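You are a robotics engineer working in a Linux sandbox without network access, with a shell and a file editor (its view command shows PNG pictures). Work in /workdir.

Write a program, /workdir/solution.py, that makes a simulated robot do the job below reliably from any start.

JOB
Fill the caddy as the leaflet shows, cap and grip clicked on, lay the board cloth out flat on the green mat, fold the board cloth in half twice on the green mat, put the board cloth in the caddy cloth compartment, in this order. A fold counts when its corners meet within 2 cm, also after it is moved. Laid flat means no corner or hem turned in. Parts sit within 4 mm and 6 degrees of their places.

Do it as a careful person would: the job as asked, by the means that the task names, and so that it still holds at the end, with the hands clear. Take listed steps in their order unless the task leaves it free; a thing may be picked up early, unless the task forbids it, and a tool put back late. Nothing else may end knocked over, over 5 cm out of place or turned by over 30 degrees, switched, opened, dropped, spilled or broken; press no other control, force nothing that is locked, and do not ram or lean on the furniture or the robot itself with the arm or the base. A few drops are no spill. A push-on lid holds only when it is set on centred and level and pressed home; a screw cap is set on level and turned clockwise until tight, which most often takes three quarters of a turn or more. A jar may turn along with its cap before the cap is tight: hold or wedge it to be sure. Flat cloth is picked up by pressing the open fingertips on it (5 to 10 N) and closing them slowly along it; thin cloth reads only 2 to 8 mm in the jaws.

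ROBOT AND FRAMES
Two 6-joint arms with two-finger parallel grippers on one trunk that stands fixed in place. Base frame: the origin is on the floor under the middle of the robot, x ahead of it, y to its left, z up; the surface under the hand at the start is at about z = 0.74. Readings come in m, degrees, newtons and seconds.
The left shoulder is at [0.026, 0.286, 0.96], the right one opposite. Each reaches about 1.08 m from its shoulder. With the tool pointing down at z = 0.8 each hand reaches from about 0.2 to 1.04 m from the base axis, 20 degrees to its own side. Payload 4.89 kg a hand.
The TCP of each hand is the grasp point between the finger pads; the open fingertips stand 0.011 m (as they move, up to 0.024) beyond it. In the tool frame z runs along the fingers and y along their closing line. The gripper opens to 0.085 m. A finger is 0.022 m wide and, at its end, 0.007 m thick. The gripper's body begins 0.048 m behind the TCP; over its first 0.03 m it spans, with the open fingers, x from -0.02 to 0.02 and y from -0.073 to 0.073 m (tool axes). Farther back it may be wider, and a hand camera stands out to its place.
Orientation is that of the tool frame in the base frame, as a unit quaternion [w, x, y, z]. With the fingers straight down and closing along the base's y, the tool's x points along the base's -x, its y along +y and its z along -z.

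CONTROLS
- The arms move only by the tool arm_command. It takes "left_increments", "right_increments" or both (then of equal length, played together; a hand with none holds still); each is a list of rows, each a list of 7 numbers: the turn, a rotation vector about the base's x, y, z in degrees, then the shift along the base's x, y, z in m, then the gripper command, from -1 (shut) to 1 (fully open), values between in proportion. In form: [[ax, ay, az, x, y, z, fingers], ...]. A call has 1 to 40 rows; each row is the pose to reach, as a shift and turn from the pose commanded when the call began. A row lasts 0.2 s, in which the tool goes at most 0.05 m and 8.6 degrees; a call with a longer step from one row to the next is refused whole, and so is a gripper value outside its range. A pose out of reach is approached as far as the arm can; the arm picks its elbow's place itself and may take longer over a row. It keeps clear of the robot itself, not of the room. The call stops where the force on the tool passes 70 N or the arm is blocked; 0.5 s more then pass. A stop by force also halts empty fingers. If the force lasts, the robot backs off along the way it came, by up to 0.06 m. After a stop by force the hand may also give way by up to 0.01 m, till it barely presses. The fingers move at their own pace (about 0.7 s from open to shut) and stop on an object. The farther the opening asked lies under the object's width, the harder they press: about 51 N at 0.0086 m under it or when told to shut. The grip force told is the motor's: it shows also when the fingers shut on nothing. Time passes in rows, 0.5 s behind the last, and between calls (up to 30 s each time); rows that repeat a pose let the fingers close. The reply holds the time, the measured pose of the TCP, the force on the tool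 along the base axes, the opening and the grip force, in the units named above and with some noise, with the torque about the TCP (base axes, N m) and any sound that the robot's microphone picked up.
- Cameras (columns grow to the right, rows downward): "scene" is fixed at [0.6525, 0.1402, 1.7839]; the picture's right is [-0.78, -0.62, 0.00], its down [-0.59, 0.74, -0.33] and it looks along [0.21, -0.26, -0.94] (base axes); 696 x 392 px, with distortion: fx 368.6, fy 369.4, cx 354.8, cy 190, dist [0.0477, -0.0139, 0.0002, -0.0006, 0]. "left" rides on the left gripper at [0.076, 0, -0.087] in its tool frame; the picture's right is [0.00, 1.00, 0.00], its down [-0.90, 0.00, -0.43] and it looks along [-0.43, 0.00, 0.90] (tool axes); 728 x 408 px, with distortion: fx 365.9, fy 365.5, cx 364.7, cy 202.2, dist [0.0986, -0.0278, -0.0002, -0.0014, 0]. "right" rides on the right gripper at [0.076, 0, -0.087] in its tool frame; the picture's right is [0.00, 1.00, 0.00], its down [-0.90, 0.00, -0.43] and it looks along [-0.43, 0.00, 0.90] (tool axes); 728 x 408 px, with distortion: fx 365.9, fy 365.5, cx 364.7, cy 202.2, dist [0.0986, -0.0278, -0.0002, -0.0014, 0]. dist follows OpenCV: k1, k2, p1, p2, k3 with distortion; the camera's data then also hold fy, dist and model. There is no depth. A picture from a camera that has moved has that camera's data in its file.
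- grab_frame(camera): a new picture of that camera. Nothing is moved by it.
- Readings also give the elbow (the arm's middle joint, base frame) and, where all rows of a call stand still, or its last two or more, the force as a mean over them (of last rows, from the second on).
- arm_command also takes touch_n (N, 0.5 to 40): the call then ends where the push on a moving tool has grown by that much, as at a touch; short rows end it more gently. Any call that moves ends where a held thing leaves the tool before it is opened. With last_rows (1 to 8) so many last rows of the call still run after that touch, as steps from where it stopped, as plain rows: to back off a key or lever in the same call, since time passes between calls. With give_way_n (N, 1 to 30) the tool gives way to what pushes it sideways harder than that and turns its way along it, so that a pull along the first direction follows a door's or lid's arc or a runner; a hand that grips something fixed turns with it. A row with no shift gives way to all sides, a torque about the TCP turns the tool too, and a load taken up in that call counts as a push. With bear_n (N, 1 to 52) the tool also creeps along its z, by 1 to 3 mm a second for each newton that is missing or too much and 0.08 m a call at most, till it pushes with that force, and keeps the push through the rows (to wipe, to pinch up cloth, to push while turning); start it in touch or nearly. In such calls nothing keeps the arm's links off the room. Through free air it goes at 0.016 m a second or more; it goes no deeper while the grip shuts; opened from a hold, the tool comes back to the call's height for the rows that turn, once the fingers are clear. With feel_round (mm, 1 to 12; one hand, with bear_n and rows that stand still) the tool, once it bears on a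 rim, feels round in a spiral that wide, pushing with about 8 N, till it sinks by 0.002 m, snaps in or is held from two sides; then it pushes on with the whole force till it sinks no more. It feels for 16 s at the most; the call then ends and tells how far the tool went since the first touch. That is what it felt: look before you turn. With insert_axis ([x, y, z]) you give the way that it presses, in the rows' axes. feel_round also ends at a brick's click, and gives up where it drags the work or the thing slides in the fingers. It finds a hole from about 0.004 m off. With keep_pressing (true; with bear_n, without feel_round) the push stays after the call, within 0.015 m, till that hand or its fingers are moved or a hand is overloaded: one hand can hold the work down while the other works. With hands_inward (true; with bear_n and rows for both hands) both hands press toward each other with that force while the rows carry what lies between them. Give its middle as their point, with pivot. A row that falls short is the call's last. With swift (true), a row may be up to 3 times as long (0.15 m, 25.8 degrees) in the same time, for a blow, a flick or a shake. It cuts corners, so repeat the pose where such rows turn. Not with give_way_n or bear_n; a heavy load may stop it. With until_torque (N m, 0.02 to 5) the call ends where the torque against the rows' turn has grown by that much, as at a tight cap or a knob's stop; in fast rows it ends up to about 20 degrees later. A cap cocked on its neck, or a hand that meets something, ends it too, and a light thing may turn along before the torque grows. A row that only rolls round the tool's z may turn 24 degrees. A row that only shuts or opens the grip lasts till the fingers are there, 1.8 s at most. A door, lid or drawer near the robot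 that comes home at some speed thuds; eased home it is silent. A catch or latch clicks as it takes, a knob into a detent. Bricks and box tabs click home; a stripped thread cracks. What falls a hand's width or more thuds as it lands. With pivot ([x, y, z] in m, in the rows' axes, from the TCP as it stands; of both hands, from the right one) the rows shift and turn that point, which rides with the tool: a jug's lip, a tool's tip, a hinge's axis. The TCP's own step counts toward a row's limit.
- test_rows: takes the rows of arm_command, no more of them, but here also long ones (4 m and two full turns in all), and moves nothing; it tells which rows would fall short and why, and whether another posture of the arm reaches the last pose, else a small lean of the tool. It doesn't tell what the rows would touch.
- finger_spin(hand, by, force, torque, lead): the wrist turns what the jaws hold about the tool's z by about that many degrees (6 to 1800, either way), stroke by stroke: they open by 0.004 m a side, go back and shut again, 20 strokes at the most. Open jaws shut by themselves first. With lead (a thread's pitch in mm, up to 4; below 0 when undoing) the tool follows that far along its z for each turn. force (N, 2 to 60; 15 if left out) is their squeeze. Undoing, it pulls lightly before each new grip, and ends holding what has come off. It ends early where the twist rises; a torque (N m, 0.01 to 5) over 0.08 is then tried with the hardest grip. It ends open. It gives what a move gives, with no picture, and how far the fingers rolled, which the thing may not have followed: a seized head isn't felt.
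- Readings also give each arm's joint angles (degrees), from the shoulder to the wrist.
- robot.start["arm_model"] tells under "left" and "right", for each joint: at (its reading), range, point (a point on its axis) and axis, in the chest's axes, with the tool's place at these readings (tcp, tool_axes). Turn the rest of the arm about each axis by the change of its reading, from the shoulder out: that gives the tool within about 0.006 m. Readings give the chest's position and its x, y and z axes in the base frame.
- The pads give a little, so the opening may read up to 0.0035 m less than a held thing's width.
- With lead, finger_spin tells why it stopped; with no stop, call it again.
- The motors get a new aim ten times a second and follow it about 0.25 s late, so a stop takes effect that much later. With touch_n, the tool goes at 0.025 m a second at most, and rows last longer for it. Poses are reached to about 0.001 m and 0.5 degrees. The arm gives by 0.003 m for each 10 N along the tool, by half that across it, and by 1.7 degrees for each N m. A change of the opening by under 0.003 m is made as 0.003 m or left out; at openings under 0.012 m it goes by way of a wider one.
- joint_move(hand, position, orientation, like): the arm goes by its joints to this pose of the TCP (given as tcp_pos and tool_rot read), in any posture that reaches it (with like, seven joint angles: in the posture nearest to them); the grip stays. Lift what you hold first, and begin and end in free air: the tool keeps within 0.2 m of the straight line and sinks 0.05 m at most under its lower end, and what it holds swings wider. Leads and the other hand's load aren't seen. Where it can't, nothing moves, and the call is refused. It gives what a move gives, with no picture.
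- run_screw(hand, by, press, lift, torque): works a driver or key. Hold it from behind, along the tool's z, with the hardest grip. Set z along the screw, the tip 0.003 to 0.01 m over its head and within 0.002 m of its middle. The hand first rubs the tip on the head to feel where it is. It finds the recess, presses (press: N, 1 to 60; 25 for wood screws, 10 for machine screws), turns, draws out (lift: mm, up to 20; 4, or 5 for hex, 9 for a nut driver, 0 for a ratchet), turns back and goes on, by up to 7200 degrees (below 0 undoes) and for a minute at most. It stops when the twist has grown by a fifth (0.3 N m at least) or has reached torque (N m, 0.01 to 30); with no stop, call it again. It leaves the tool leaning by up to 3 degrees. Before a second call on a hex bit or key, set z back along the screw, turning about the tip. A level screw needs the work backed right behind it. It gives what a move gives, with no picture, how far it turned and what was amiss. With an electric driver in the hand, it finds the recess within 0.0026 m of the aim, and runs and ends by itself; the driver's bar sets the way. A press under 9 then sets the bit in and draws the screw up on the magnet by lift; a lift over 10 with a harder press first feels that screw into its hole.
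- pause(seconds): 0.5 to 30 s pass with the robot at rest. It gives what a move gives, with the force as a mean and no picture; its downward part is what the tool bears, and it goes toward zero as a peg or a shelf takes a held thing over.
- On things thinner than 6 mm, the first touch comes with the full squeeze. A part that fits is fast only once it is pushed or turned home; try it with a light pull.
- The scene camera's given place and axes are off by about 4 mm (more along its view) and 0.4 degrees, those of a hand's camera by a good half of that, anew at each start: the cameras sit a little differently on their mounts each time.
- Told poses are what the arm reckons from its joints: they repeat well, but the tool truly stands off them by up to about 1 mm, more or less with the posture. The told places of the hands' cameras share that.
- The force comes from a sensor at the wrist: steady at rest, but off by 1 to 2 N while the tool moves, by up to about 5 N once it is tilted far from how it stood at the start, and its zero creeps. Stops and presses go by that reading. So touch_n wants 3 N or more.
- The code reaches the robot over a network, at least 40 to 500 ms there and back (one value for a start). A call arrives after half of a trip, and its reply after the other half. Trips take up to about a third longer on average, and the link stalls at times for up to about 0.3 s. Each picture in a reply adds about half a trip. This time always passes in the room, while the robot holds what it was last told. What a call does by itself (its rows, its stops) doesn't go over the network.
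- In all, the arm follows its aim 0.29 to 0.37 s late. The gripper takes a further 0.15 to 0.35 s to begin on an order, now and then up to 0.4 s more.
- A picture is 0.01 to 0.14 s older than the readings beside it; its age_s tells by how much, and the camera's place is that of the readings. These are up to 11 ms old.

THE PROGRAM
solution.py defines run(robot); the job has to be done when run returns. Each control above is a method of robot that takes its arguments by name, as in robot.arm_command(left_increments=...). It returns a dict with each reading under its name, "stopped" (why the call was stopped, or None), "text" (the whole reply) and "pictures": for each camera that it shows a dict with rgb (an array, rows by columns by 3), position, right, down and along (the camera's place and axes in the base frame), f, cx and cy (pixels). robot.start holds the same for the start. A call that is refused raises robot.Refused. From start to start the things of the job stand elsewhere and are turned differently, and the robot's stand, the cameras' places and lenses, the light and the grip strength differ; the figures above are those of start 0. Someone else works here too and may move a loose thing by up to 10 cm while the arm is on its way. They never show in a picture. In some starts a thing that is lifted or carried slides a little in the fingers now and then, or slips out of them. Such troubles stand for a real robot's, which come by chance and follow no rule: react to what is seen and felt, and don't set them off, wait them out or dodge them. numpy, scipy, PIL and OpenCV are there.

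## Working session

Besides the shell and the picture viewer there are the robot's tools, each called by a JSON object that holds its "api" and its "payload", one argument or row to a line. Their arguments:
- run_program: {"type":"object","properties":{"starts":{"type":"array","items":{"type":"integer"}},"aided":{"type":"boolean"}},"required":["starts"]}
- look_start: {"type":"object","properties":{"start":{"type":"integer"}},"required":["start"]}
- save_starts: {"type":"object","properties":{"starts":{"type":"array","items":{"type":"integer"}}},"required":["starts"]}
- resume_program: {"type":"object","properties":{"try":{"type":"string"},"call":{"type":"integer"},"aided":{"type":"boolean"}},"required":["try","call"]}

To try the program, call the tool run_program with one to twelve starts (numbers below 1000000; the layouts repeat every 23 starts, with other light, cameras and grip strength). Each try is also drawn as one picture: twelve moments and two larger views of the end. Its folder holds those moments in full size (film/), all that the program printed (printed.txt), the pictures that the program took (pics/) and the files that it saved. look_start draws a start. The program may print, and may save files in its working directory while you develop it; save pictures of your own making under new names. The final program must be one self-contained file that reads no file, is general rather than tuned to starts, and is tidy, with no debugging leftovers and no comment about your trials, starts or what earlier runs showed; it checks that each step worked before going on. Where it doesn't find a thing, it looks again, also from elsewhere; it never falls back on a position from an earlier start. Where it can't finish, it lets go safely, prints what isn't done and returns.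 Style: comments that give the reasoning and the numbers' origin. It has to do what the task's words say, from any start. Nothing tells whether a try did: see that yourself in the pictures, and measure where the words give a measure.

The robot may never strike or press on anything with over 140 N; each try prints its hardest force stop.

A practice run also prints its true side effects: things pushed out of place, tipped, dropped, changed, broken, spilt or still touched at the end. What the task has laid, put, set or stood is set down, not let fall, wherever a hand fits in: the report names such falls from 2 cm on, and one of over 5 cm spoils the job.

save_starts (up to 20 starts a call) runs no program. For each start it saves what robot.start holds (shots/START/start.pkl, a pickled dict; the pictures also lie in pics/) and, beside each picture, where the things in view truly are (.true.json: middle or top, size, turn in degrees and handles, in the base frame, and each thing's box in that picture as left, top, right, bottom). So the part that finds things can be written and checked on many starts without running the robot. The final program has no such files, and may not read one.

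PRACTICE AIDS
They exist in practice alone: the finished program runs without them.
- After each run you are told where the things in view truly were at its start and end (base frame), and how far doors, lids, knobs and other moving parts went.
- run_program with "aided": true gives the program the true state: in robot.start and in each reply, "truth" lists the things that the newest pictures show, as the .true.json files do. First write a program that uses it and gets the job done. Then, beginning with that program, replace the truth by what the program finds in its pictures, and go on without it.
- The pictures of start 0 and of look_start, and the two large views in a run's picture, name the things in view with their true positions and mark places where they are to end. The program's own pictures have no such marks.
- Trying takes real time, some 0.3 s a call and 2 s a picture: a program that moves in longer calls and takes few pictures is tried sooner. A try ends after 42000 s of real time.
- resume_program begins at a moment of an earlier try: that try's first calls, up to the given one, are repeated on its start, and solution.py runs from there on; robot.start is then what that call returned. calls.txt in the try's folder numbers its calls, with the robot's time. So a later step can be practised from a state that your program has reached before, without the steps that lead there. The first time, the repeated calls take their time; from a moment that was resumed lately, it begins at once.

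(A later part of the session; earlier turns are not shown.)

```bash
cd /workdir && wc -l src/*.py && cat dev/b.sh && cp -r src dev/src_127 && cat src/f_cloth.py
```

```text
   294 src/a_base.py
   154 src/b_things.py
   289 src/c_eyes.py
   242 src/c_see.py
   573 src/d_kit.py
   149 src/e_shape.py
   710 src/f_cloth.py
    24 src/g_run.py
    11 src/t_all.py
    13 src/t_cloth.py
     7 src/t_drag.py
    19 src/t_draw.py
    23 src/t_drop.py
    15 src/t_f.py
    13 src/t_k.py
    13 src/t_k0.py
     8 src/t_kit.py
    27 src/t_lab.py
    38 src/t_lib.py
    11 src/t_res.py
    24 src/t_survey.py
    46 src/t_truth.py
     7 src/t_x.py
    25 src/t_y.py
    18 src/z_dbg.py
  2753 total
#!/bin/bash
/workdir/dev/build.sh a_base.py z_dbg.py b_things.py c_see.py c_eyes.py d_kit.py e_shape.py f_cloth.py "$@"
# ---------------------------------------------------------------- spreading, folding, stowing

BITE = 0.04     # the opening with which the cloth is pinched
NEAT = 0.0165   # a fold's corners have to meet within 0.02, and are measured to about 0.003
PATIENCE = 7200     # seconds after which no further attempt is begun
PATIENCE = CAP or PATIENCE  #DBG


def tips(xyz, R, gap=0.):
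    """The pose that has the middle between the fingertips at this point."""
    return np.array(xyz, float) - tip(gap) * R[:, 2], R


def hovering(xy, R, gap, distance=0.14):
    """From where the fingers come down on a spot: along their own axis, which keeps the two arms apart."""
    return tips(at(xy, MAT_Z) - distance * R[:, 2], R, gap)


class Pair:
    """The hands as one body: for each, its fingertips' place from their middle and its orientation."""

    def __init__(self, hands):
        self.hands = hands

    @classmethod
    def abreast(cls, width, spin, lean):
        return cls({hand: (np.array([0, -SIDE[hand] * width / 2, 0]), tool(SIDE[hand] * spin, lean))
                    for hand in HANDS})

    def poses(self, x, y, z, tilt=0., spin=0.):
        """The hands' poses, with the fingers tilted forward by at least that, and more for reach."""
        for more in range(0, 40, 2):
            swing = ry(-tilt - more) @ rz(spin)
            poses = {hand: tips([x, y, z] + swing @ place, swing @ R) for hand, (place, R) in self.hands.items()}
            if all(posture(hand, *pose)[0] < MAX_STRETCH for hand, pose in poses.items()):
                break
        if more: dbg('   more tilt', x, y, z, tilt, more)  #DBG
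        return poses

    def ways(self, stops):
        poses = [self.poses(*stop) for stop in stops]
        return {hand: [pose[hand] for pose in poses] for hand in self.hands}


class Cloth:
    def __init__(self, arms, eyes, kit):
        self.arms, self.eyes, self.kit = arms, eyes, kit
        self.seen = None    # its latest outline
        self.tried = []     # where corners were pinched
        self.leeway = 0.    # how much less neat a fold may be than in the first attempts
        self.zero = 0.      # what the force sensors read just before the fingers touched down

    @property
    def y(self):
        return self.eyes.mat.p[1]

    # ---- looking

    def park(self, hand):
        if norm(self.arms.pos(hand) - PARK[hand][0]) > 0.01:
            self.arms.gap[hand] = OPEN
            self.arms.travel(hand, PARK[hand])

    def calibrate(self):
        """Three views of the mat's edges tell how the left camera sits on its mount."""
        self.park(RIGHT)
        self.eyes.find_mat()
        pictures = self.eyes.around(LEFT, self.eyes.mat.p, 0.42, (90, 0, -90))
        self.eyes.mat = fit(self.eyes.mat, pictures, STANDING, reaches=(12, 8, 5, 3, 2.5), calibrate=True)
        dbg('mat', self.eyes.mat.p, self.eyes.mat.yaw, self.eyes.mat.match, self.eyes.mounts[LEFT])  #DBG

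    def view(self, target, distance):
        """The hand that is nearer to the target, and its picture from above; the other keeps out of the way."""
        hand, other = (LEFT, RIGHT) if target[1] > min(self.y - 0.12, -0.07) else (RIGHT, LEFT)
        self.park(other)
        self.arms.gap[hand] = OPEN
        return hand, self.eyes.look(hand, at(target, TABLE), SIDE[hand] * 90, distance)

    def whereabouts(self):
        plan = Plan([TABLE_EDGE - 0.05, self.y - 0.7], [1.15, self.y + 0.8], 0.004)
        for y in (0.2, -0.1, -0.4, 0.5):
            _, picture = self.view([0.8, self.y + y], 0.52)
            for patch in plan.patches(plan.votes([picture], 'orange', MAT_Z) > 0.5, 0.004, 0.01):
                return patch.mean(0)
        raise Trouble('the cloth is nowhere to be seen')

    def look(self, target, distance, z=MAT_Z + 0.001):
        """Get the cloth's whole outline. Returns the hand that saw it."""
        for _ in range(5):
            hand, picture = self.view(target, distance)
            plan = Plan(np.subtract(target[:2], 0.3), np.add(target[:2], 0.3), 0.001)
            mask = plan.votes([picture], 'orange', z) > 0.5
            mask = cv2.morphologyEx(np.uint8(mask), cv2.MORPH_CLOSE, plan.disc(0.002))
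            if mask.sum() * plan.cell ** 2 < 0.004:
                target = self.whereabouts()
                continue
            self.seen = Outline(plan, mask)
            self.audit(picture, plan, z)  #DBG
            shown = cv2.erode(picture.sample(plan.where(picture, z), picture.free), plan.disc(0.003), borderValue=0)
            if plan.read(shown, self.seen.xy).all():
                return hand
            target, distance = self.seen.middle, min(distance + 0.06, 0.58)
        raise Trouble('the cloth cannot be seen as a whole')

    def truth(self, tag, camera=None):  #DBG
        if camera and self.arms.robot.start.get('truth'): self.arms.picture(camera)  #DBG
        for t in self.arms.truth or ():  #DBG
            if t['name'] == 'board cloth':  #DBG
                C = np.array(t['own_corners']); self.C = C; d = sorted(norm(a - b) for i, a in enumerate(C) for b in C[:i])  #DBG
                dbg('TRUE', tag, '%.0f' % self.arms.last['time'], C.round(3).tolist(), 'open', t['lies_open'], 'top', t['top_z'], 'pairs', (np.array(d) * 1000).round().astype(int).tolist())  #DBG
                return d  #DBG

    def audit(self, picture, plan, z):  #DBG
        o = self.seen; self.C = np.zeros((0, 3)); self.truth('look')  #DBG
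        dbg('  seen area %.4f' % o.area, 'quad', o.quad.round(3).tolist(), 'sides', (o.sides * 1000).round().astype(int), 'missing', (o.missing * 1000).round().astype(int))  #DBG
        im = np.clip(picture.sample(plan.where(picture, z))[::-1, ::-1, ::-1] * 190, 0, 255).astype(np.uint8).copy()  #DBG
        px = lambda q: (int(len(im[0]) - 1 - (q[1] - plan.low[1]) / plan.cell), int(len(im) - 1 - (q[0] - plan.low[0]) / plan.cell))  #DBG
        for k, q in enumerate(self.C): cv2.circle(im, px(q), 5, (255, 0, 0), -1)  #DBG
        cv2.imwrite('t%03d.png' % _N[0], im)  #DBG

    # ---- the hands' moves

    def fingertips(self, hand):
        return self.arms.pos(hand) + tip(0) * self.arms.rot(hand)[:, 2]

    def orientation(self, hand, places, spins, leans, gap):
        """The orientation nearest to the first spin and lean in which the hand gets to all the places."""
        options = [(abs(spin - spins[0]) + 0.7 * abs(lean - leans[0]), tool(spin, lean))
                   for spin in spins for lean in leans]
        obstacles = self.eyes.obstacles()
        for _, R in sorted(options, key=lambda option: option[0]):
            p = np.array([pose[0] for xy in places for pose in (tips(at(xy, TABLE), R, gap), hovering(xy, R, gap))])
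            Rs = np.tile(R, (len(p), 1, 1))
            if in_reach(hand, p, Rs).all() and clearance(hand, p, Rs, gap, obstacles).min() > 0.006:
                return R
        return None

    def touch(self, spots, gap, over=0.016, distance=0.14):
        """Set the fingertips down on these spots: for each hand a place and an orientation."""
        arms = self.arms
        if any(R is None for _, R in spots.values()):
            raise Spoilt
        arms.gap.update({hand: gap for hand in spots})
        if not arms.go({hand: [hovering(xy, R, gap, distance), tips(at(xy, MAT_Z + over), R, gap)]
                        for hand, (xy, R) in spots.items()}, hold=3):
            raise Spoilt
        self.zero = float(np.clip(max(arms.force(hand)[2] for hand in spots), -2, 3))
        for hand, (xy, R) in spots.items():
            arms.move(hand, tips(at(xy, TABLE - 0.005), R, gap), touch_n=4)

    def pressing(self, force):
        return dict(bear_n=force + self.zero, insert_axis=DOWN)

    def holding(self, hand):
        """The jaws read 0 when they are empty, 0.002 on a single ridge of cloth and 0.008 on a wad."""
        return 0.001 < self.arms.opening(hand) < 0.012

    def pinch(self, hands, thickness=0.0045):
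        """Close slowly while pressing on the cloth, which rises in a ridge between the fingers."""
        for rows, force in ((5, 8), (3, 4)):    # weak jaws stick on the mat until the push is eased
            self.arms.grip({hand: 0 for hand in hands}, rows=rows, hold=2, **self.pressing(force))
            dbg('  pinched', [(h, self.fingertips(h).round(4).tolist(), self.arms.opening(h)) for h in hands])  #DBG
            if max(map(self.arms.opening, hands)) < thickness:
                break
        if not all(map(self.holding, hands)):
            raise Spoilt

    def carry(self, ways, **options):
        arms = self.arms
        done = arms.go(ways, **options)
        for _ in range(3):      # a wad that gives in the jaws stops the move too
            if 'left the tool' in (arms.last['stopped'] or '') and all(map(self.holding, ways)):
                done = arms.send(arms.rest)
        if not done or not all(map(self.holding, ways)):
            dbg('LOST', [self.arms.opening(h) for h in ways], self.arms.last['stopped'])  #DBG
            raise Spoilt

    def let_go(self, gap, back):
        """Open, draw the fingers out of the cloth that way, and rise."""
        arms = self.arms
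        arms.grip({hand: gap for hand in back}, rows=2)
        arms.go({hand: [(arms.pos(hand) + back[hand], None), (arms.pos(hand) + back[hand] + 0.1 * UP, None)]
                 for hand in back}, step=0.025)

    def along_fingers(self):
        return {hand: -0.04 * self.arms.rot(hand)[:, 2] for hand in HANDS}

    def rise(self, *hands):
        self.arms.go({hand: [(self.arms.pos(hand) + by, None) for by in ([0, 0, 0.04], [-0.02, 0, 0.13])] for hand in hands})

    def settle(self):
        """After a mishap: lay on the table whatever the hands still hold, and let go."""
        arms = self.arms
        held = [hand for hand in HANDS if self.holding(hand)]
        keeper = [hand for hand in held if self.fingertips(hand)[2] > 0.765][:1]
        for hand in HANDS:
            if hand not in keeper and norm(arms.pos(hand) - PARK[hand][0]) > 0.01:
                self.let_go(0.03, {hand: 0.01 * UP})
                self.park(hand)
        try:
            for hand in keeper:
                self.trail(hand)
        except Spoilt:      # that hand lost it too
            self.let_go(0.03, {hand: 0.01 * UP for hand in keeper})

    # ---- spreading

    def corner_grip(self, hand, corner, depth):
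        """Leaning back a little, the fingers press with their inner edge, where the corner is wide enough."""
        xy = corner.xy + depth * corner.into
        R = self.orientation(hand, [xy], [bearing(corner.into)], (-4, -10, -16, -22, 6, 14, 22), BITE)
        return None if R is None or xy[0] < TABLE_EDGE + 0.03 else (xy, R)

    def take_corner(self, corners):
        """Pinch the first of these corners that is in reach and was not just tried. Returns it and the hand."""
        corners = sorted(corners, key=lambda corner: any(norm(corner.xy - xy) < 0.02 for xy in self.tried[-2:]))
        for corner, hand in itertools.product([*corners, *self.seen.spots()], HANDS):
            grips = [self.corner_grip(hand, corner, depth) for depth in (0.022, 0.035)]
            if None not in grips:
                break
        else:
            raise Trouble('the cloth is out of reach')
        self.tried.append(corner.xy)
        self.park(RIGHT if hand == LEFT else LEFT)
        for xy, R in grips:
            self.touch({hand: (xy, R)}, BITE, over=0.06)
            try:
                self.pinch([hand])
                self.carry({hand: tips(at(xy, TABLE + 0.04), R)}, step=0.015, hold=1)
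                return corner, hand
            except Spoilt:
                self.let_go(BITE, {hand: 0.01 * UP})
        raise Spoilt

    def open_out(self):
        """Draw a corner at one side away from the heap's long axis: its pleats open like a fan."""
        seen = self.seen
        middle, along = rectangle(seen.xy)
        home = np.array([0.78, self.y])

        def outward(corner):
            return heading(along + 90) * np.sign((corner.xy - middle) @ heading(along + 90))

        def worth(corner):
            return ((corner.xy - middle + 0.3 * (home - middle)) @ outward(corner)
                    - 0.3 * abs((corner.xy - middle) @ heading(along)) - 0.0012 * max(corner.angle - 105, 0))

        corner, hand = self.take_corner(sorted(seen.corners(), key=worth, reverse=True))
        start = corner.xy
        end = np.clip(start + 0.24 * unit(outward(corner) + 9 * (home - start)), home - [0.1, 0.1], home + [0.1, 0.3])
        dbg('OPEN OUT', hand, start, end)  #DBG
        R = self.orientation(hand, [end], bearing(start - end) + np.array([0, 30, -30, 60, -60, 90, -90, 135, -135, 180]),
                             (0, 10, -10, 20, -20, 30), 0)
        if R is None:
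            raise Spoilt
        self.carry({hand: [tips(at(end, TABLE + 0.03), R), tips(at(end, MAT_Z + 0.008), R)]}, step=0.025)
        self.let_go(0.05, {hand: 0.02 * UP})
        return (seen.middle + end) / 2

    def trail(self, hand):
        """Let it hang at full length (its diagonal is 0.41), and lay it down in a line.

        What touches down first hung lowest, so that end of the line is a true corner. The left hand
        lays it aslant, with that end where it reaches best.
        """
        arms = self.arms
        start, end = ([0.88, 0.38], [0.67, 0.02]) if hand == LEFT else ([0.88, self.y], [0.66, self.y + 0.05])
        alone = Pair({hand: (np.zeros(3), tool())})
        p = arms.pos(hand)
        above = at(p + 0.05 * unit(BASE[hand] - p), max(p[2], 0.98))    # the reach is shorter up there
        self.carry({hand: [(above, None), alone.poses(*start, 1.18, 35)[hand]]}, step=0.03, hold=5)
        self.carry(alone.ways([(*start, 1.14, 35), (*end, 0.765, 10)]), step=0.025)
        self.let_go(0.05, {hand: 0.02 * UP})
        return np.add(start, end) / 2

    def shake_out(self):
        """Hang it from an outlying corner; from a true one, that leaves it with nothing but pleats."""
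        middle = self.seen.xy.mean(0)
        _, hand = self.take_corner(sorted(self.seen.corners(), key=lambda corner: (
            -norm(corner.xy - middle) - 0.5 * (corner.xy - middle) @ heading(60))))
        dbg('SHAKE OUT', hand)  #DBG
        return self.trail(hand)

    def end_grips(self):
        """Grips on two opposite corners: only those can lie so far apart."""
< truncated lines 315-484 >
...: ends[hand] + SIDE[hand] * 0.02 * across for hand in HANDS}
        lean = next(lean for lean in range(10, 40, 2) if in_reach(RIGHT, *tips(at(spots[RIGHT], 0.9), tool(90, lean))))
        self.touch({hand: (spots[hand], tool(bearing(SIDE[hand] * across), lean)) for hand in HANDS}, BITE)
        self.pinch(HANDS)
        pair = Pair.abreast(norm(self.fingertips(LEFT) - self.fingertips(RIGHT)), 90, lean)
        self.carry(pair.ways([(quad[:, 0].mean() + 0.02, y, 0.85), (0.87, y, 0.9)]), step=0.02)
        self.lay(pair, y, 0.14, 0.7, 0)
        self.let_go(0.025, self.along_fingers())
        self.look([0.77, y], 0.42)
        dbg('FOLD1', np.round(self.truth('fold1') or [], 3)[:2])  #DBG
        whole = abs(self.seen.sides - [CLOTH, 0.148] * 2) - self.leeway < [0.012, 0.007] * 2
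        if not (whole.all() and self.seen.missing[2:].max() < 0.008 + self.leeway and self.on_mat()):
            raise Spoilt

    def bare_lower_hem(self, hem, out, R):
        """Push the upper layer back by a few millimetres. Returns where the lower one ends, and how much of it shows."""
        arms = self.arms
        for push in (0.008, 0.01, 0.012, 0.015, 0.018, 0.022, None):   # it springs back by about half
            arms.move(LEFT, (arms.pos(LEFT) + 0.012 * UP, None), tips(at(hem + 0.003 * out, MAT_Z + 0.013), R, BITE), hold=2)
            hem, strip = bared_strip(self.eyes.snap(LEFT), hem, out)
            dbg('  strip', hem, strip, loud=LAB); self.truth('bared')  #DBG
            if 0.0038 < strip < 0.012:
                return hem, strip
            if push is None or strip >= 0.012:
                raise Spoilt
            self.touch({LEFT: (hem - (strip + 0.014 - FINGER) * out, R)}, BITE, distance=0.025)
            arms.shift(LEFT, at((strip - push) * out, 0), step=0.003, hold=1, **self.pressing(5))

    def pinch_hems(self, hem, out):
        """Fingers that press on two layers pinch only the upper one; a ridge in the lower one raises both."""
        arms, R = self.arms, tool(bearing(-out), -3)
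        arms.gap[LEFT] = BITE
        arms.travel(LEFT, hovering(hem, R, BITE))
        hem, strip = self.bare_lower_hem(hem, out, R)
        edge, leaning = hem - min(0.0008 + strip / 2, 0.005) * out, tool(bearing(-out), -40)
        xy, z = edge + FINGER * heading(40)[0] * out, FINGER * heading(40)[1]
        arms.move(LEFT, tips(at(xy, MAT_Z + z + 0.008), leaning, BITE), hold=1)
        arms.move(LEFT, tips(at(xy, TABLE + z - 0.005), leaning, BITE), touch_n=4)
        self.pinch([LEFT], 0.0055)
        dbg('  ridge', arms.opening(LEFT), loud=LAB); self.truth('ridge', LEFT)  #DBG
        arms.shift(LEFT, 0.005 * UP, step=0.003)
        arms.grip({LEFT: 0.03}, rows=2)
        inside = hem - (strip + 0.012) * out
        arms.move(LEFT, (arms.pos(LEFT) + 0.015 * UP, None), tips(at(inside, MAT_Z + 0.022), R, 0.03), tips(at(inside, MAT_Z + 0.0055), R, 0.01), step=0.01, hold=1)
        arms.grip({LEFT: 0}, rows=4, hold=2)
        dbg('  regrip', arms.opening(LEFT), arms.force(LEFT), loud=LAB); self.truth('regrip', LEFT)  #DBG
        if arms.opening(LEFT) < 0.0033 - self.leeway / 4:    # a ridge of both layers reads 0.0035 or more
            raise Spoilt

    def fold_again(self):
        """Lift it by both ends of its short middle line, turn it, and lay it down."""
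        arms, quad = self.arms, self.seen.quad
        middle, out = quad.mean(0), unit(quad[2:].mean(0) - quad[:2].mean(0))
        crease, R = self.seen.crossing(middle, -out), tool(bearing(out), 25)
        self.pinch_hems(self.seen.crossing(middle, out), out)
        arms.gap[RIGHT] = 0.036
        # The right hand comes in low, because its wrist would meet the left one on the way down.
        arms.travel(RIGHT, hovering(crease - 0.05 * out - [0, 0.1], R, 0.036), hovering(crease - 0.02 * out, R, 0.036, 0.05))
        self.touch({RIGHT: (crease + 0.021 * out, R)}, 0.036, over=0.02, distance=0.035)
        self.pinch([RIGHT])
        self.truth('pinched', LEFT)  #DBG
        ends = {hand: self.fingertips(hand) for hand in HANDS}
        middle, back = (ends[LEFT] + ends[RIGHT]) / 2, rz(-bearing(out))
        pair = Pair({hand: (back @ (ends[hand] - middle) + [SIDE[hand] * 0.001, 0, 0], back @ arms.rot(hand)) for hand in HANDS})
        # As far right as the mat and the caddy allow, since the right arm has the longer way.
        y = np.clip(self.eyes.things['caddy'].p[1] + 0.37, self.y - 0.07, self.y + 0.07)
        self.carry(pair.poses(*middle[:2], 0.9, 0, bearing(out)), step=0.02, hold=2)
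        self.carry(pair.ways([(*(middle[:2] + share * ([0.88, y] - middle[:2])), 0.9, 15 * share, 90 * share)
                              for share in np.arange(1, 7) / 6]))
        self.lay(pair, y, 0.135, 0.69, 90)
        self.let_go(0.025, {hand: 0.04 * unit([-1, 0, 1]) for hand in HANDS})
        if self.neaten([0.77, y], 'FOLD2') > NEAT + self.leeway or not self.on_mat():
            raise Spoilt

    def inspect(self, target, floor, way, tag):
        """Measure the corners of the twice folded cloth, which are on its far side (`way` 1) or near side (-1).

        Returns the hand that looked, the top corner, how far that falls short on the left, and how far
        any two corners are apart.
        """
        hand, mirror = self.look(target, 0.3, floor + 0.004), np.array([way, 1, 1])
        seen = self.seen
        d = self.truth(tag)  #DBG
        if seen.area > 0.0255 or (abs(seen.sides - 0.148) > 0.025).any():
            dbg(tag, 'gross')  #DBG
            raise Spoilt
        corner = at(seen.quad[FAR_LEFT if way > 0 else NEAR_LEFT], TABLE)
        before, above, beyond = (self.eyes.look(hand, corner + [way * out, out, 0], 90 + 45 * way, 0.3).mirrored(mirror)
                                 for out in (-0.16, 0.03, 0.12))
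        # From beyond the corner the camera looks into the gaps between the layers.
        near, z = (corner * mirror)[:2], floor + 0.002
        top, outer = top_corner([above, beyond], near, z), outermost(beyond, near, z)
        # From before it, a tip that curls up seems to lie farther out.
        seeming = outermost(before, near, z)[1]
        curl = (before.eye[2] - z) * (seeming - outer[1])[:2].sum() / (seeming - before.eye)[:2].sum()
        # The bottom corner is hidden, but layers that have slid apart make the outline larger than 0.15.
        apart = max(norm(outer - top).max(), curl + 0.003, 2 * (max(seen.spans(way)) - 0.1493))
        dbg('VIEW', _N[0] - 1, hand, floor, corner)  #DBG
        dbg(tag, '%.0f' % self.arms.last['time'], 'est %.0f' % (1000 * apart), ((top - outer.max(0)) * 1000).round().astype(int), (1000 * np.array([*seen.spans(way), curl])).round().astype(int), 'true %.0f' % (1000 * d[-1]) if d else '', loud=LAB)  #DBG
        return hand, top * mirror, outer[:, 1].max() - top[1], apart

    def neaten(self, target, tag):
        """Stroke the upper half to the left, if it lies askew. Returns how far the corners are apart then.

        A stroke away from the spine would only draw the bottom layer back by as much.
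        """
        arms = self.arms
        for strokes in range(3):
            hand, top, short, apart = self.inspect(target, MAT_Z, 1, tag)
            if apart < NEAT - 0.001 or short < 0.0065 or strokes == 2:
                return apart
            stroke = [0, min(short + 0.002, 0.016), 0]      # it springs back a little
            self.touch({hand: (top[:2] + [FINGER - 0.025, -0.025], tool(0, 20))}, 0, over=0.03, distance=0.1)
            arms.move(hand, arms.pose(hand), (arms.pos(hand) + stroke, None), step=0.003, hold=2, **self.pressing(3.5))
            self.rise(hand)

    # ---- stowing

    def spine(self, pair):
        """The middle of the folded cloth's near side in y, and for each hand its x there."""
        y = self.seen.quad[:2, 1].mean() - 0.004
        return y, {hand: np.interp(y + place[1], *self.seen.quad[:2].T[::-1]) for hand, (place, _) in pair.hands.items()}

    def pull_off_mat(self):
        """Pull the folded cloth along its diagonal, by the corner where both creases meet.

        Only there are all four layers tied together. One finger pushes against the corner's side
        while the other stands still on top, so that it rises in a ruck between them.
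        """
        arms, gap, roll = self.arms, pick('gap', 0.036, 0.046), 12
        xy, R = self.seen.inside(NEAR_RIGHT, 0.016, gap / 2 - 0.007), tool(0, 0, roll)
        self.park(LEFT)
        self.touch({RIGHT: (xy, R)}, gap, over=0.022)
        push = np.array([0, gap / 2 - 0.003, 0.002 + tip(0) - tip(gap) - gap / 2 * heading(roll)[1]])
        shares = np.minimum(np.arange(1, 12) / 8, 1)
        arms.send({RIGHT: [(arms.pos(RIGHT) + share * push, R) for share in shares]}, {RIGHT: gap * (1 - shares)})
        dbg('  scooped', [arms.opening(RIGHT)], arms.force(RIGHT), loud=LAB); self.truth('scooped', RIGHT)  #DBG
        way = (TABLE_EDGE - 0.02 - self.seen.quad[NEAR_RIGHT, 0]) * np.array([1, 0.92]) * self.holding(RIGHT)
        arms.move(RIGHT, *[(arms.pos(RIGHT) + at(share * way, up), R) for share, up in ((0, 0.005), (1, 0.005), (1, 0.015))],
                  step=0.012, hold=1)
        self.truth('pulled', RIGHT)  #DBG
        arms.grip({RIGHT: 0.05}, rows=2, hold=1)    # let go in the air, the ruck springs open
        self.rise(RIGHT)
        self.look(self.seen.middle + way, 0.3, MAT_Z + 0.004)
        self.truth('let'); dbg('  let', self.seen.quad[:2].ravel(), loud=LAB)  #DBG

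    def slide_out(self):
        """Press on it where it lies on the bare table, and draw it on.

        Its layers cling to each other (friction 0.45) better than to the table (0.23), so it
        slides as a whole. On the mat (0.65) it would be pulled apart.
        """
        arms, pair = self.arms, Pair.abreast(0.11, 90, 9)
        y, spine = self.spine(pair)
        arms.go(Pair.abreast(0.22, 90, 15).poses(0.63, y, 0.93))
        self.touch({hand: ([min(spine[hand] + 0.04, self.eyes.mat.p[0] - MAT_HALF[0] - 0.006), y + place[1]], ry(-18) @ R)
                    for hand, (place, R) in pair.hands.items()}, 0, over=0.025)
        arms.go({hand: [(arms.pos(hand) - [share * min(spine[hand] - (TABLE_EDGE - 0.022), 0.04), 0, 0], None)
                        for share in (0, 0, 1)] for hand in HANDS}, step=0.008, hold=2, **self.pressing(7))
        dbg('  slid', np.array([*spine.values()]), [arms.force(h) for h in HANDS], loud=LAB)  #DBG
        self.rise(*HANDS)
        self.look([0.64, y], 0.3, MAT_Z + 0.004)
        self.truth('slid')  #DBG

    def pull_to_edge(self):
        """Bring the folded cloth's spine out over the table's edge, where a finger gets under it."""
        for _ in range(5):
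            spine = self.seen.quad[:2, 0].max()
            if spine < TABLE_EDGE - 0.011:
                return
            if spine > 0.63:
                self.pull_off_mat()
            else:
                self.slide_out()
        raise Spoilt

    def take_spine(self, pair):
        """Come at the overhanging spine from behind, raise it on the lower fingers, and close on all four layers."""
        arms, (y, spine) = self.arms, self.spine(pair)
        depth = min(0.008, TABLE_EDGE - 0.005 - max(spine.values()))

        def ways(*stops):
            return {hand: [pair.poses(spine[hand] + depth + ahead, y, z, tilt)[hand] for ahead, z, tilt in stops] for hand in HANDS}

        dbg('  spine', np.array([*spine.values()]))  #DBG
        arms.gap.update({LEFT: 0.05, RIGHT: 0.05})
        arms.go(Pair.abreast(0.22, 90, 11).poses(0.56, y, 0.95, 40))
        arms.go(ways((-0.03, 0.8, 65), (-0.03, 0.745, 65), (0, 0.743, 65)), step=0.025, hold=1)
        for tilt in (63, 45, 68):   # the spine's round back can prop the jaws open, but not at every tilt
            arms.grip({LEFT: 0.014, RIGHT: 0.014}, rows=3, hold=1)
            arms.go(ways((0.006, 0.756, tilt)), step=0.01, hold=1)
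            arms.grip({LEFT: 0, RIGHT: 0}, rows=3, hold=4)
            if max(map(arms.opening, HANDS)) < 0.0055:
                break
            dbg('PROPPED', [arms.opening(h) for h in HANDS], loud=LAB)  #DBG
        self.truth('faces', LEFT)  #DBG
        dbg('  faces', [arms.opening(h) for h in HANDS], [arms.force(h) for h in HANDS])  #DBG
        if not all(map(self.holding, HANDS)):
            raise Spoilt
        self.carry(pair.ways([(0.59, y, 0.78, 35), (0.63, y, 0.85, 30), (0.68, y, 0.92, 20)]), step=0.02, hold=2)

    def stow(self):
        """Lift the folded cloth by its spine, and draw it over the caddy's near wall into the compartment.

        That way its corners trail; lowered from above, they would be turned under on the slippery floor.
        """
        self.pull_to_edge()
        if self.neaten(self.seen.middle, 'edge') > 0.025:   # hanging by the spine evens out what is less
            raise Spoilt
        self.pull_to_edge()
        self.park(LEFT)
        self.kit.see_caddy()
        self.kit.park_caddy()
        self.park(RIGHT)
        pair = Pair.abreast(0.118, 90, 11)
        self.take_spine(pair)
        self.truth('taken', 'scene')  #DBG
        x, y = self.eyes.things['caddy'].place(COMPARTMENT)[:2] - [0, 0.003]
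        wall = x - 0.099
        self.carry(pair.poses(wall + 0.03, y, 0.93, 10), step=0.03, hold=2, ease=True)
        self.truth('over', LEFT)  #DBG
        self.carry(pair.ways([(wall + ahead, y, z, tilt) for ahead, z, tilt in [
            (-0.05, 0.93, 10), (-0.05, 0.88, 5), (-0.045, 0.8, 0), (0.015, 0.792, -15), (0.055, 0.76, -12),
            (0.105, 0.757, -2), (0.152, 0.757, 6)]]), step=0.013, hold=1)
        self.truth('dragged', LEFT)  #DBG
        # The far fingers stroke the spine down as they leave.
        self.arms.grip({LEFT: 0.018, RIGHT: 0.018}, rows=2)
        self.arms.go(pair.poses(wall + 0.172, y, 0.757, 12), step=0.006, hold=1)
        self.rise(*HANDS)
        if self.inspect([x, y], TABLE + CADDY_FLOOR, -1, 'STOWED')[3] > NEAT + self.leeway:
            raise Spoilt

    def put_away(self):
        """Spread, fold and stow it. A fold cannot be mended, so after any fault it is spread out anew."""
        self.calibrate()
        troubles = 0
        for attempt in itertools.count():
            self.leeway = np.interp(attempt, [5, 12], [0, 0.02 - NEAT])
            try:
                self.spread()
                dbg('FLAT %.0f' % self.arms.last['time'])  #DBG
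                self.fold_once()
                self.fold_again()
                self.stow()
                dbg('ACCEPTED')  #DBG
                if self.arms.last['time'] < LOOP: continue  #DBG
                return
            except Spoilt:
                dbg('SPOILT')  #DBG
                self.settle()
            except (Trouble, self.arms.robot.Refused) as trouble:
                troubles += 1
                if troubles > 3 or self.arms.last['time'] > PATIENCE:
                    raise
                print(f'Looking again, because {trouble}.')
                self.settle()
```

```bash
cd /workdir && cat src/e_shape.py && cat dev/gape.py && cat dev/dents.py && cat src/z_dbg.py && cat src/g_run.py
```

```text
# ---------------------------------------------------------------- seeing the cloth

CLOTH = 0.293   # its side, measured when it lies flat
NEAR_RIGHT, NEAR_LEFT, FAR_LEFT, FAR_RIGHT = range(4)
Corner = namedtuple('Corner', 'xy angle into index')


class Spoilt(Exception):
    """A move went wrong, and the cloth has to be looked at anew."""


class Outline:
    """The cloth's border as seen from above: anticlockwise, with a point to a millimetre."""

    def __init__(self, plan, mask):
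        found = cv2.findContours(np.uint8(mask), cv2.RETR_EXTERNAL, cv2.CHAIN_APPROX_NONE)[0]
        cells = max(found, key=cv2.contourArea)[:, 0]
        self.area = cv2.contourArea(cells) * plan.cell ** 2
        xy = plan.xy[cells[:, 1], cells[:, 0]]
        xy = (np.roll(xy, 1, 0) + xy + np.roll(xy, -1, 0)) / 3
        length = np.cumsum(norm(xy - np.roll(xy, 1, 0)))
        self.xy = np.stack([np.interp(np.arange(0, length[-1], 0.001), length, xy[:, k], period=length[-1])
                            for k in (0, 1)], 1)
        self.middle = (self.xy.min(0) + self.xy.max(0)) / 2
        self.quad = self.four_sides()

    def corners(self):
        """Where the border turns sharply outward."""
        behind, ahead = (unit(np.roll(self.xy, k, 0) - self.xy) for k in (22, -22))
        angle = (bearing(behind.T) - bearing(ahead.T)) % 360
        sharpest = np.min([np.roll(angle, k) for k in range(-15, 16)], 0)
        return [Corner(self.xy[k], angle[k], unit(behind[k] + ahead[k]), k)
                for k in np.flatnonzero((angle < 150) & (angle == sharpest))]

    def depth(self, xy):
        """How far inside the border a point lies."""
        return cv2.pointPolygonTest(np.float32(1000 * self.xy), tuple(1000. * xy), True) / 1000

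    def hems(self):
        """Stretches of the border that may be one whole hem, each with how unlike that it looks."""
        for a, b in itertools.permutations(self.corners(), 2):
            stretch = np.roll(self.xy, -a.index, 0)[:(b.index - a.index) % len(self.xy)]
            arc, chord = 0.001 * len(stretch), norm(a.xy - b.xy)
            odd = sum(max(abs(corner.angle - 88) - 10, 0) for corner in (a, b))
            yield abs(arc - CLOTH) / 0.03 + (arc - chord) / 0.02 + odd / 50, stretch

    def four_sides(self):
        """Where straight lines along its four sides meet, whether or not the cloth gets there."""
        middle, along = rectangle(self.xy)
        R = rz(wrap(along, 90))[:2, :2]
        local = (self.xy - middle) @ R
        share = local / abs(local).max(0)
        lines = []
        for axis, way in ((1, -1), (0, -1), (1, 1), (0, 1)):
            side = local[(way * share[:, axis] > 0) & (abs(share[:, 1 - axis]) < 0.8)]
            slope, offset = np.polyfit(side[:, 1 - axis], side[:, axis], 1)
            lines.append(([1, -slope] if axis == 0 else [-slope, 1], offset))
        return middle + np.array([np.linalg.solve([a[0], b[0]], [a[1], b[1]])
                                  for a, b in zip(lines, lines[1:] + lines[:1])]) @ R.T

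    @property
    def sides(self):
        """The lengths of the near, left, far and right side."""
        return norm(np.roll(self.quad, -1, 0) - self.quad)

    def spans(self, way):
        """Its full depth on the left, and its full width on the far side (`way` 1) or the near one (-1)."""
        spine = self.quad[[NEAR_LEFT, NEAR_RIGHT] if way > 0 else [FAR_LEFT, FAR_RIGHT]]
        x, y = ((self.xy - self.middle) @ rz(bearing(spine[0] - spine[1]) - 90)[:2, :2]).T
        return np.ptp(x[y > 0.02]), np.ptp(y[way * x > 0])

    @property
    def missing(self):
        """How far the cloth falls short of each of those four corners."""
        return norm(self.quad[:, None] - self.xy).min(1)

    def inside(self, corner, depth, width):
        """The point that lies so far inside the near or far side at that corner, and so far inside the other."""
        return self.quad[corner] + [depth, width] @ unit(self.quad[[3 - corner, corner ^ 1]] - self.quad[corner])

    def crossing(self, start, way):
        """Where a line from a point on the cloth leaves it."""
        off = self.xy - start
        ahead = off @ way
        return start + way * ahead[(ahead > 0) & (norm(off - ahead[:, None] * way) < 0.012)].mean()

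    def spots(self):
        """Places all over the cloth, the innermost first, for when no corner can be taken."""
        points = grid(*(np.arange(low, high, 0.02) for low, high in zip(self.xy.min(0), self.xy.max(0))))
        return [Corner(xy - 0.028 * heading(way), 180, heading(way), 0)
                for xy in sorted(points, key=self.depth, reverse=True)[:20] for way in (0, 90, -90)]


def bared_strip(picture, hem, out):
    """Where the lower layer ends, and how far from there the upper one's hem shows as a dark line."""
    inward, aside = np.arange(-0.012, 0.035, 0.0005), np.arange(-0.012, 0.0121, 0.001)
    xy = hem - inward[:, None, None] * out + aside[:, None] * [-out[1], out[0]]
    rgb = picture.sample(picture.project(np.dstack([xy, np.full(xy.shape[:2], MAT_Z + 0.002)])))
    edge = (looks('orange', rgb).mean(1) > 0.5).argmax()
    red = cv2.blur(rgb[..., 0], (5, 1))
    dark = 1 - red / cv2.morphologyEx(red, cv2.MORPH_CLOSE, np.ones((9, 1), np.uint8))
    dark[:edge + 4] = 0
    # The darkest spots of mere grain do not lie in a line.
    darkest = inward[dark.argmax(0)]
    line = np.median(darkest)
    dbg('  line', line, np.mean(abs(darkest - line) < 0.0016), np.median(dark.max(0)))  #DBG
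    return hem - inward[edge] * out, line - inward[edge] if np.mean(abs(darkest - line) < 0.0016) > 0.7 else 0.


def corner_likeness(picture, plan, z):
    """For each cell, how clearly a far hem and a left hem meet there, from 0 to 1.

    A hem casts a thin shadow, so that it shows on another layer too.
    """
    uv = plan.where(picture, z)
    rgb, free = picture.sample(uv), cv2.erode(picture.sample(uv, picture.free), plan.disc(0.003))
    light = np.log(np.maximum(plan.blur(rgb[..., 0] - 0.5 * rgb[..., 2], 0.0006), 0.05))
    sides = []
    for axis in (0, 1):
        drop = np.roll(light, 2, axis) - np.roll(light, -2, axis)
        beside, around = (np.maximum(np.roll(drop, k, axis), np.roll(drop, -k, axis)) for k in (2, 5))
        # Grain makes steps of up to 2 %, and the shading of a wrinkle is as steep all around.
        hem = np.clip((drop - np.maximum(around, 0)) / 0.04, -1, 1) * (drop > 0.8 * beside)
        hem *= free * np.roll(looks('orange', rgb), 3, axis)
        rays = [cv2.line(np.zeros((91, 91)), (45, 45), np.int32(45.5 - 45 * heading(90 * axis + angle)), 1)
                for angle in range(-33, 34, 3)]
        sides.append(np.max([cv2.filter2D(hem, -1, ray / ray.sum()) for ray in rays], 0))
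    return np.minimum(*sides).clip(0)


def top_corner(pictures, near, z):
    """The top layer's corner, which is the innermost in view."""
    plan = Plan(near - 0.08, near + 0.03, 0.0005)
    X = grid(*np.add.outer(near, np.arange(-0.05, 0.02, 0.0007)), z + np.arange(0, 0.026, 0.001))
    score = np.mean([plan.read(corner_likeness(picture, plan, z),
                               (X + (X - picture.eye) * (X[:, 2:] - z) / (picture.eye[2] - X[:, 2:]))[:, :2])
                     for picture in pictures], 0)
    clear = X[score >= min(0.58, score.max())]
    close = norm(X[:, :2] - clear[(clear @ [1, 0.5, 0]).argmin(), :2]) < 0.005
    return X[close & (score >= 0.93 * score[close].max())].mean(0)


def outermost(picture, near, z):
    """The points of the cloth that stand out farthest ahead, aslant and to the left, if they are at that height."""
    plan = Plan(near - 0.06, near + 0.06, 0.0005)
    xy = plan.xy[plan.blur(plan.votes([picture], 'orange', z), 0.0005) > 0.5]
    if not len(xy):
        raise Spoilt
    return np.c_[xy[(xy @ heading(np.array([20, 45, 70]))).argmax(0)], [z] * 3]
import sys; sys.path.insert(0,'/workdir/dev')
from views import *
from solution import heading, norm
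def gape(picture, corner, thr=0.06, pct=25):
    inward, ways = np.arange(-0.004, 0.04, 0.0005), heading(np.arange(190, 261, 2)).T
    xy = corner[:2] + inward[:, None, None] * ways
    rgb = picture.sample(picture.project(np.dstack([xy, np.full(xy.shape[:2], corner[2])])))
    light = np.log(np.maximum(cv2.blur(rgb[..., 0], (3, 1)), 0.05))
    step = light[4:] - light[:-4]
    edge = step[5:-5] - np.maximum(step[10:], 0) > thr
    return np.percentile((edge * inward[7:-7, None]).max(0), pct)
out=[]
for c in cases(*sys.argv[1:]):
    if c['tag']=='edge': continue
    m=np.array([c['way'],1,1]); p=pic(c,1).mirrored(m); z=c['floor']+0.002
    o=S.outermost(p,(c['corner']*m)[:2],z)
    off=np.array(re.search(r'\[(.*?)\]',c['line'])[1].split(),float)
    C=c['C']; top=C[C[:,2].argmax()]
    out.append((c['tag'],round(1000*norm(C-top).max()),round(1000*c['true']),round(norm(off)),*[round(1000*gape(p,o[1],t)) for t in (0.05,0.08)]))
for tag in ('FOLD2','STOWED'):
    print(tag,' | '.join('%d(%d) %d g%d,%d'%o[1:] for o in sorted(out) if o[0]==tag))
import sys; sys.path.insert(0,'/workdir/dev')
from views import *
from solution import *
out=[]
for run in sys.argv[1:]:
  for d in sorted(glob.glob('/workdir/runs/%s_start*'%run)):
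    for l in open(d+'/log.txt'):
        if l.startswith('mat '): mount=np.array(l.split('[')[-1].strip(' ]\n').split(),float)
        if l.startswith('  pic'): n=int(l.split()[1][1:4])
        m=re.match(r'TRUE look (\d+) (\[\[.*\]\]) open ([\d.]+) top ([\d.]+) pairs (.*)',l)
        if m: last=m
        if l.startswith('FLAT'):
            C=np.array(ast.literal_eval(last[2])); p=pic(dict(d=d,n=n,hand='left',mount=mount),0)
            plan=Plan(C.mean(0)[:2]-0.3,C.mean(0)[:2]+0.3,0.001)
            mask=cv2.morphologyEx(np.uint8(plan.votes([p],'orange',MAT_Z+0.001)>0.5),cv2.MORPH_CLOSE,plan.disc(0.002)); o=Outline(plan,mask)
            hull=cv2.convexHull(np.float32(1000*o.xy))
            dd=np.array([cv2.pointPolygonTest(hull,tuple(1000.*q),True) for q in o.xy]); k=dd.argmax(); q=o.xy[k]-o.middle
            out.append((round(dd.max(),1),'NFRL'[2*int(abs(q[1])>abs(q[0]))+int(q[abs(q).argmax()]>0)],round(100*float(last[3])),round(1000*float(last[4]))-742,round(o.area*1e4),round(1000*o.missing.max()),round(1000*C[:,2].max())-742,d,n))
print(' | '.join('%.1f%s %d z%d a%d m%d c%d'%o[:7] for o in sorted(out)))
pickle.dump(out,open('/workdir/dev/dents.pkl','wb'))
import pickle, os  #DBG
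_LOG = []  #DBG
_N = [0]  #DBG
def dbg(*a, loud=False):  #DBG
    line = ' '.join(('%.4f' % x if isinstance(x, float) else str(x)) for x in a)  #DBG
    open('log.txt', 'a').write(line + '\n')  #DBG
    if loud: print(line)  #DBG
def keep(arms, pic, camera):  #DBG
    _N[0] += 1; name = 'v%03d_%s' % (_N[0], camera)  #DBG
    cv2.imwrite(name + '.png', pic['rgb'][:, :, ::-1])  #DBG
    pickle.dump(dict({k: v for k, v in pic.items() if k != 'rgb'}, truth=arms.truth, camera=camera, state={k: v for k, v in arms.last.items() if k.startswith(('left', 'right', 'time'))}), open(name + '.pkl', 'wb'))  #DBG
    dbg('  pic', name, arms.last['time'])  #DBG
LOOP, CAP = 1500, 2200  #DBG
_RNG = np.random.default_rng(int.from_bytes(os.urandom(4), 'little'))  #DBG
def pick(name, *values):  #DBG
    v = values[_RNG.integers(len(values))]; dbg('PICK', name, v); return v  #DBG
LAB, LEANS = False, (40,)  #DBG
RELAY = 0  #DBG
# ---------------------------------------------------------------- the job

def run(robot):
    arms = Arms(robot)
    eyes = Eyes(arms)
    kit = Kit(arms, eyes)
    cloth = Cloth(arms, eyes, kit)
    undone = ['filling the caddy', 'spreading, folding and stowing the cloth']
    try:
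        eyes.survey()
        kit.fill()
        dbg('DONE kit', '%.0f' % arms.last['time'], loud=True)  #DBG
        undone.pop(0)
        kit.park_caddy()
        cloth.put_away()
    except (Trouble, robot.Refused) as trouble:
        print(f'Giving up, because {trouble}. Not done: {"; ".join(undone)}.')
        with suppress(Trouble, robot.Refused):
            if eyes.load:
                kit.unload()
            cloth.settle()
    for hand in HANDS:
        with suppress(Trouble, robot.Refused):
            cloth.park(hand)
```

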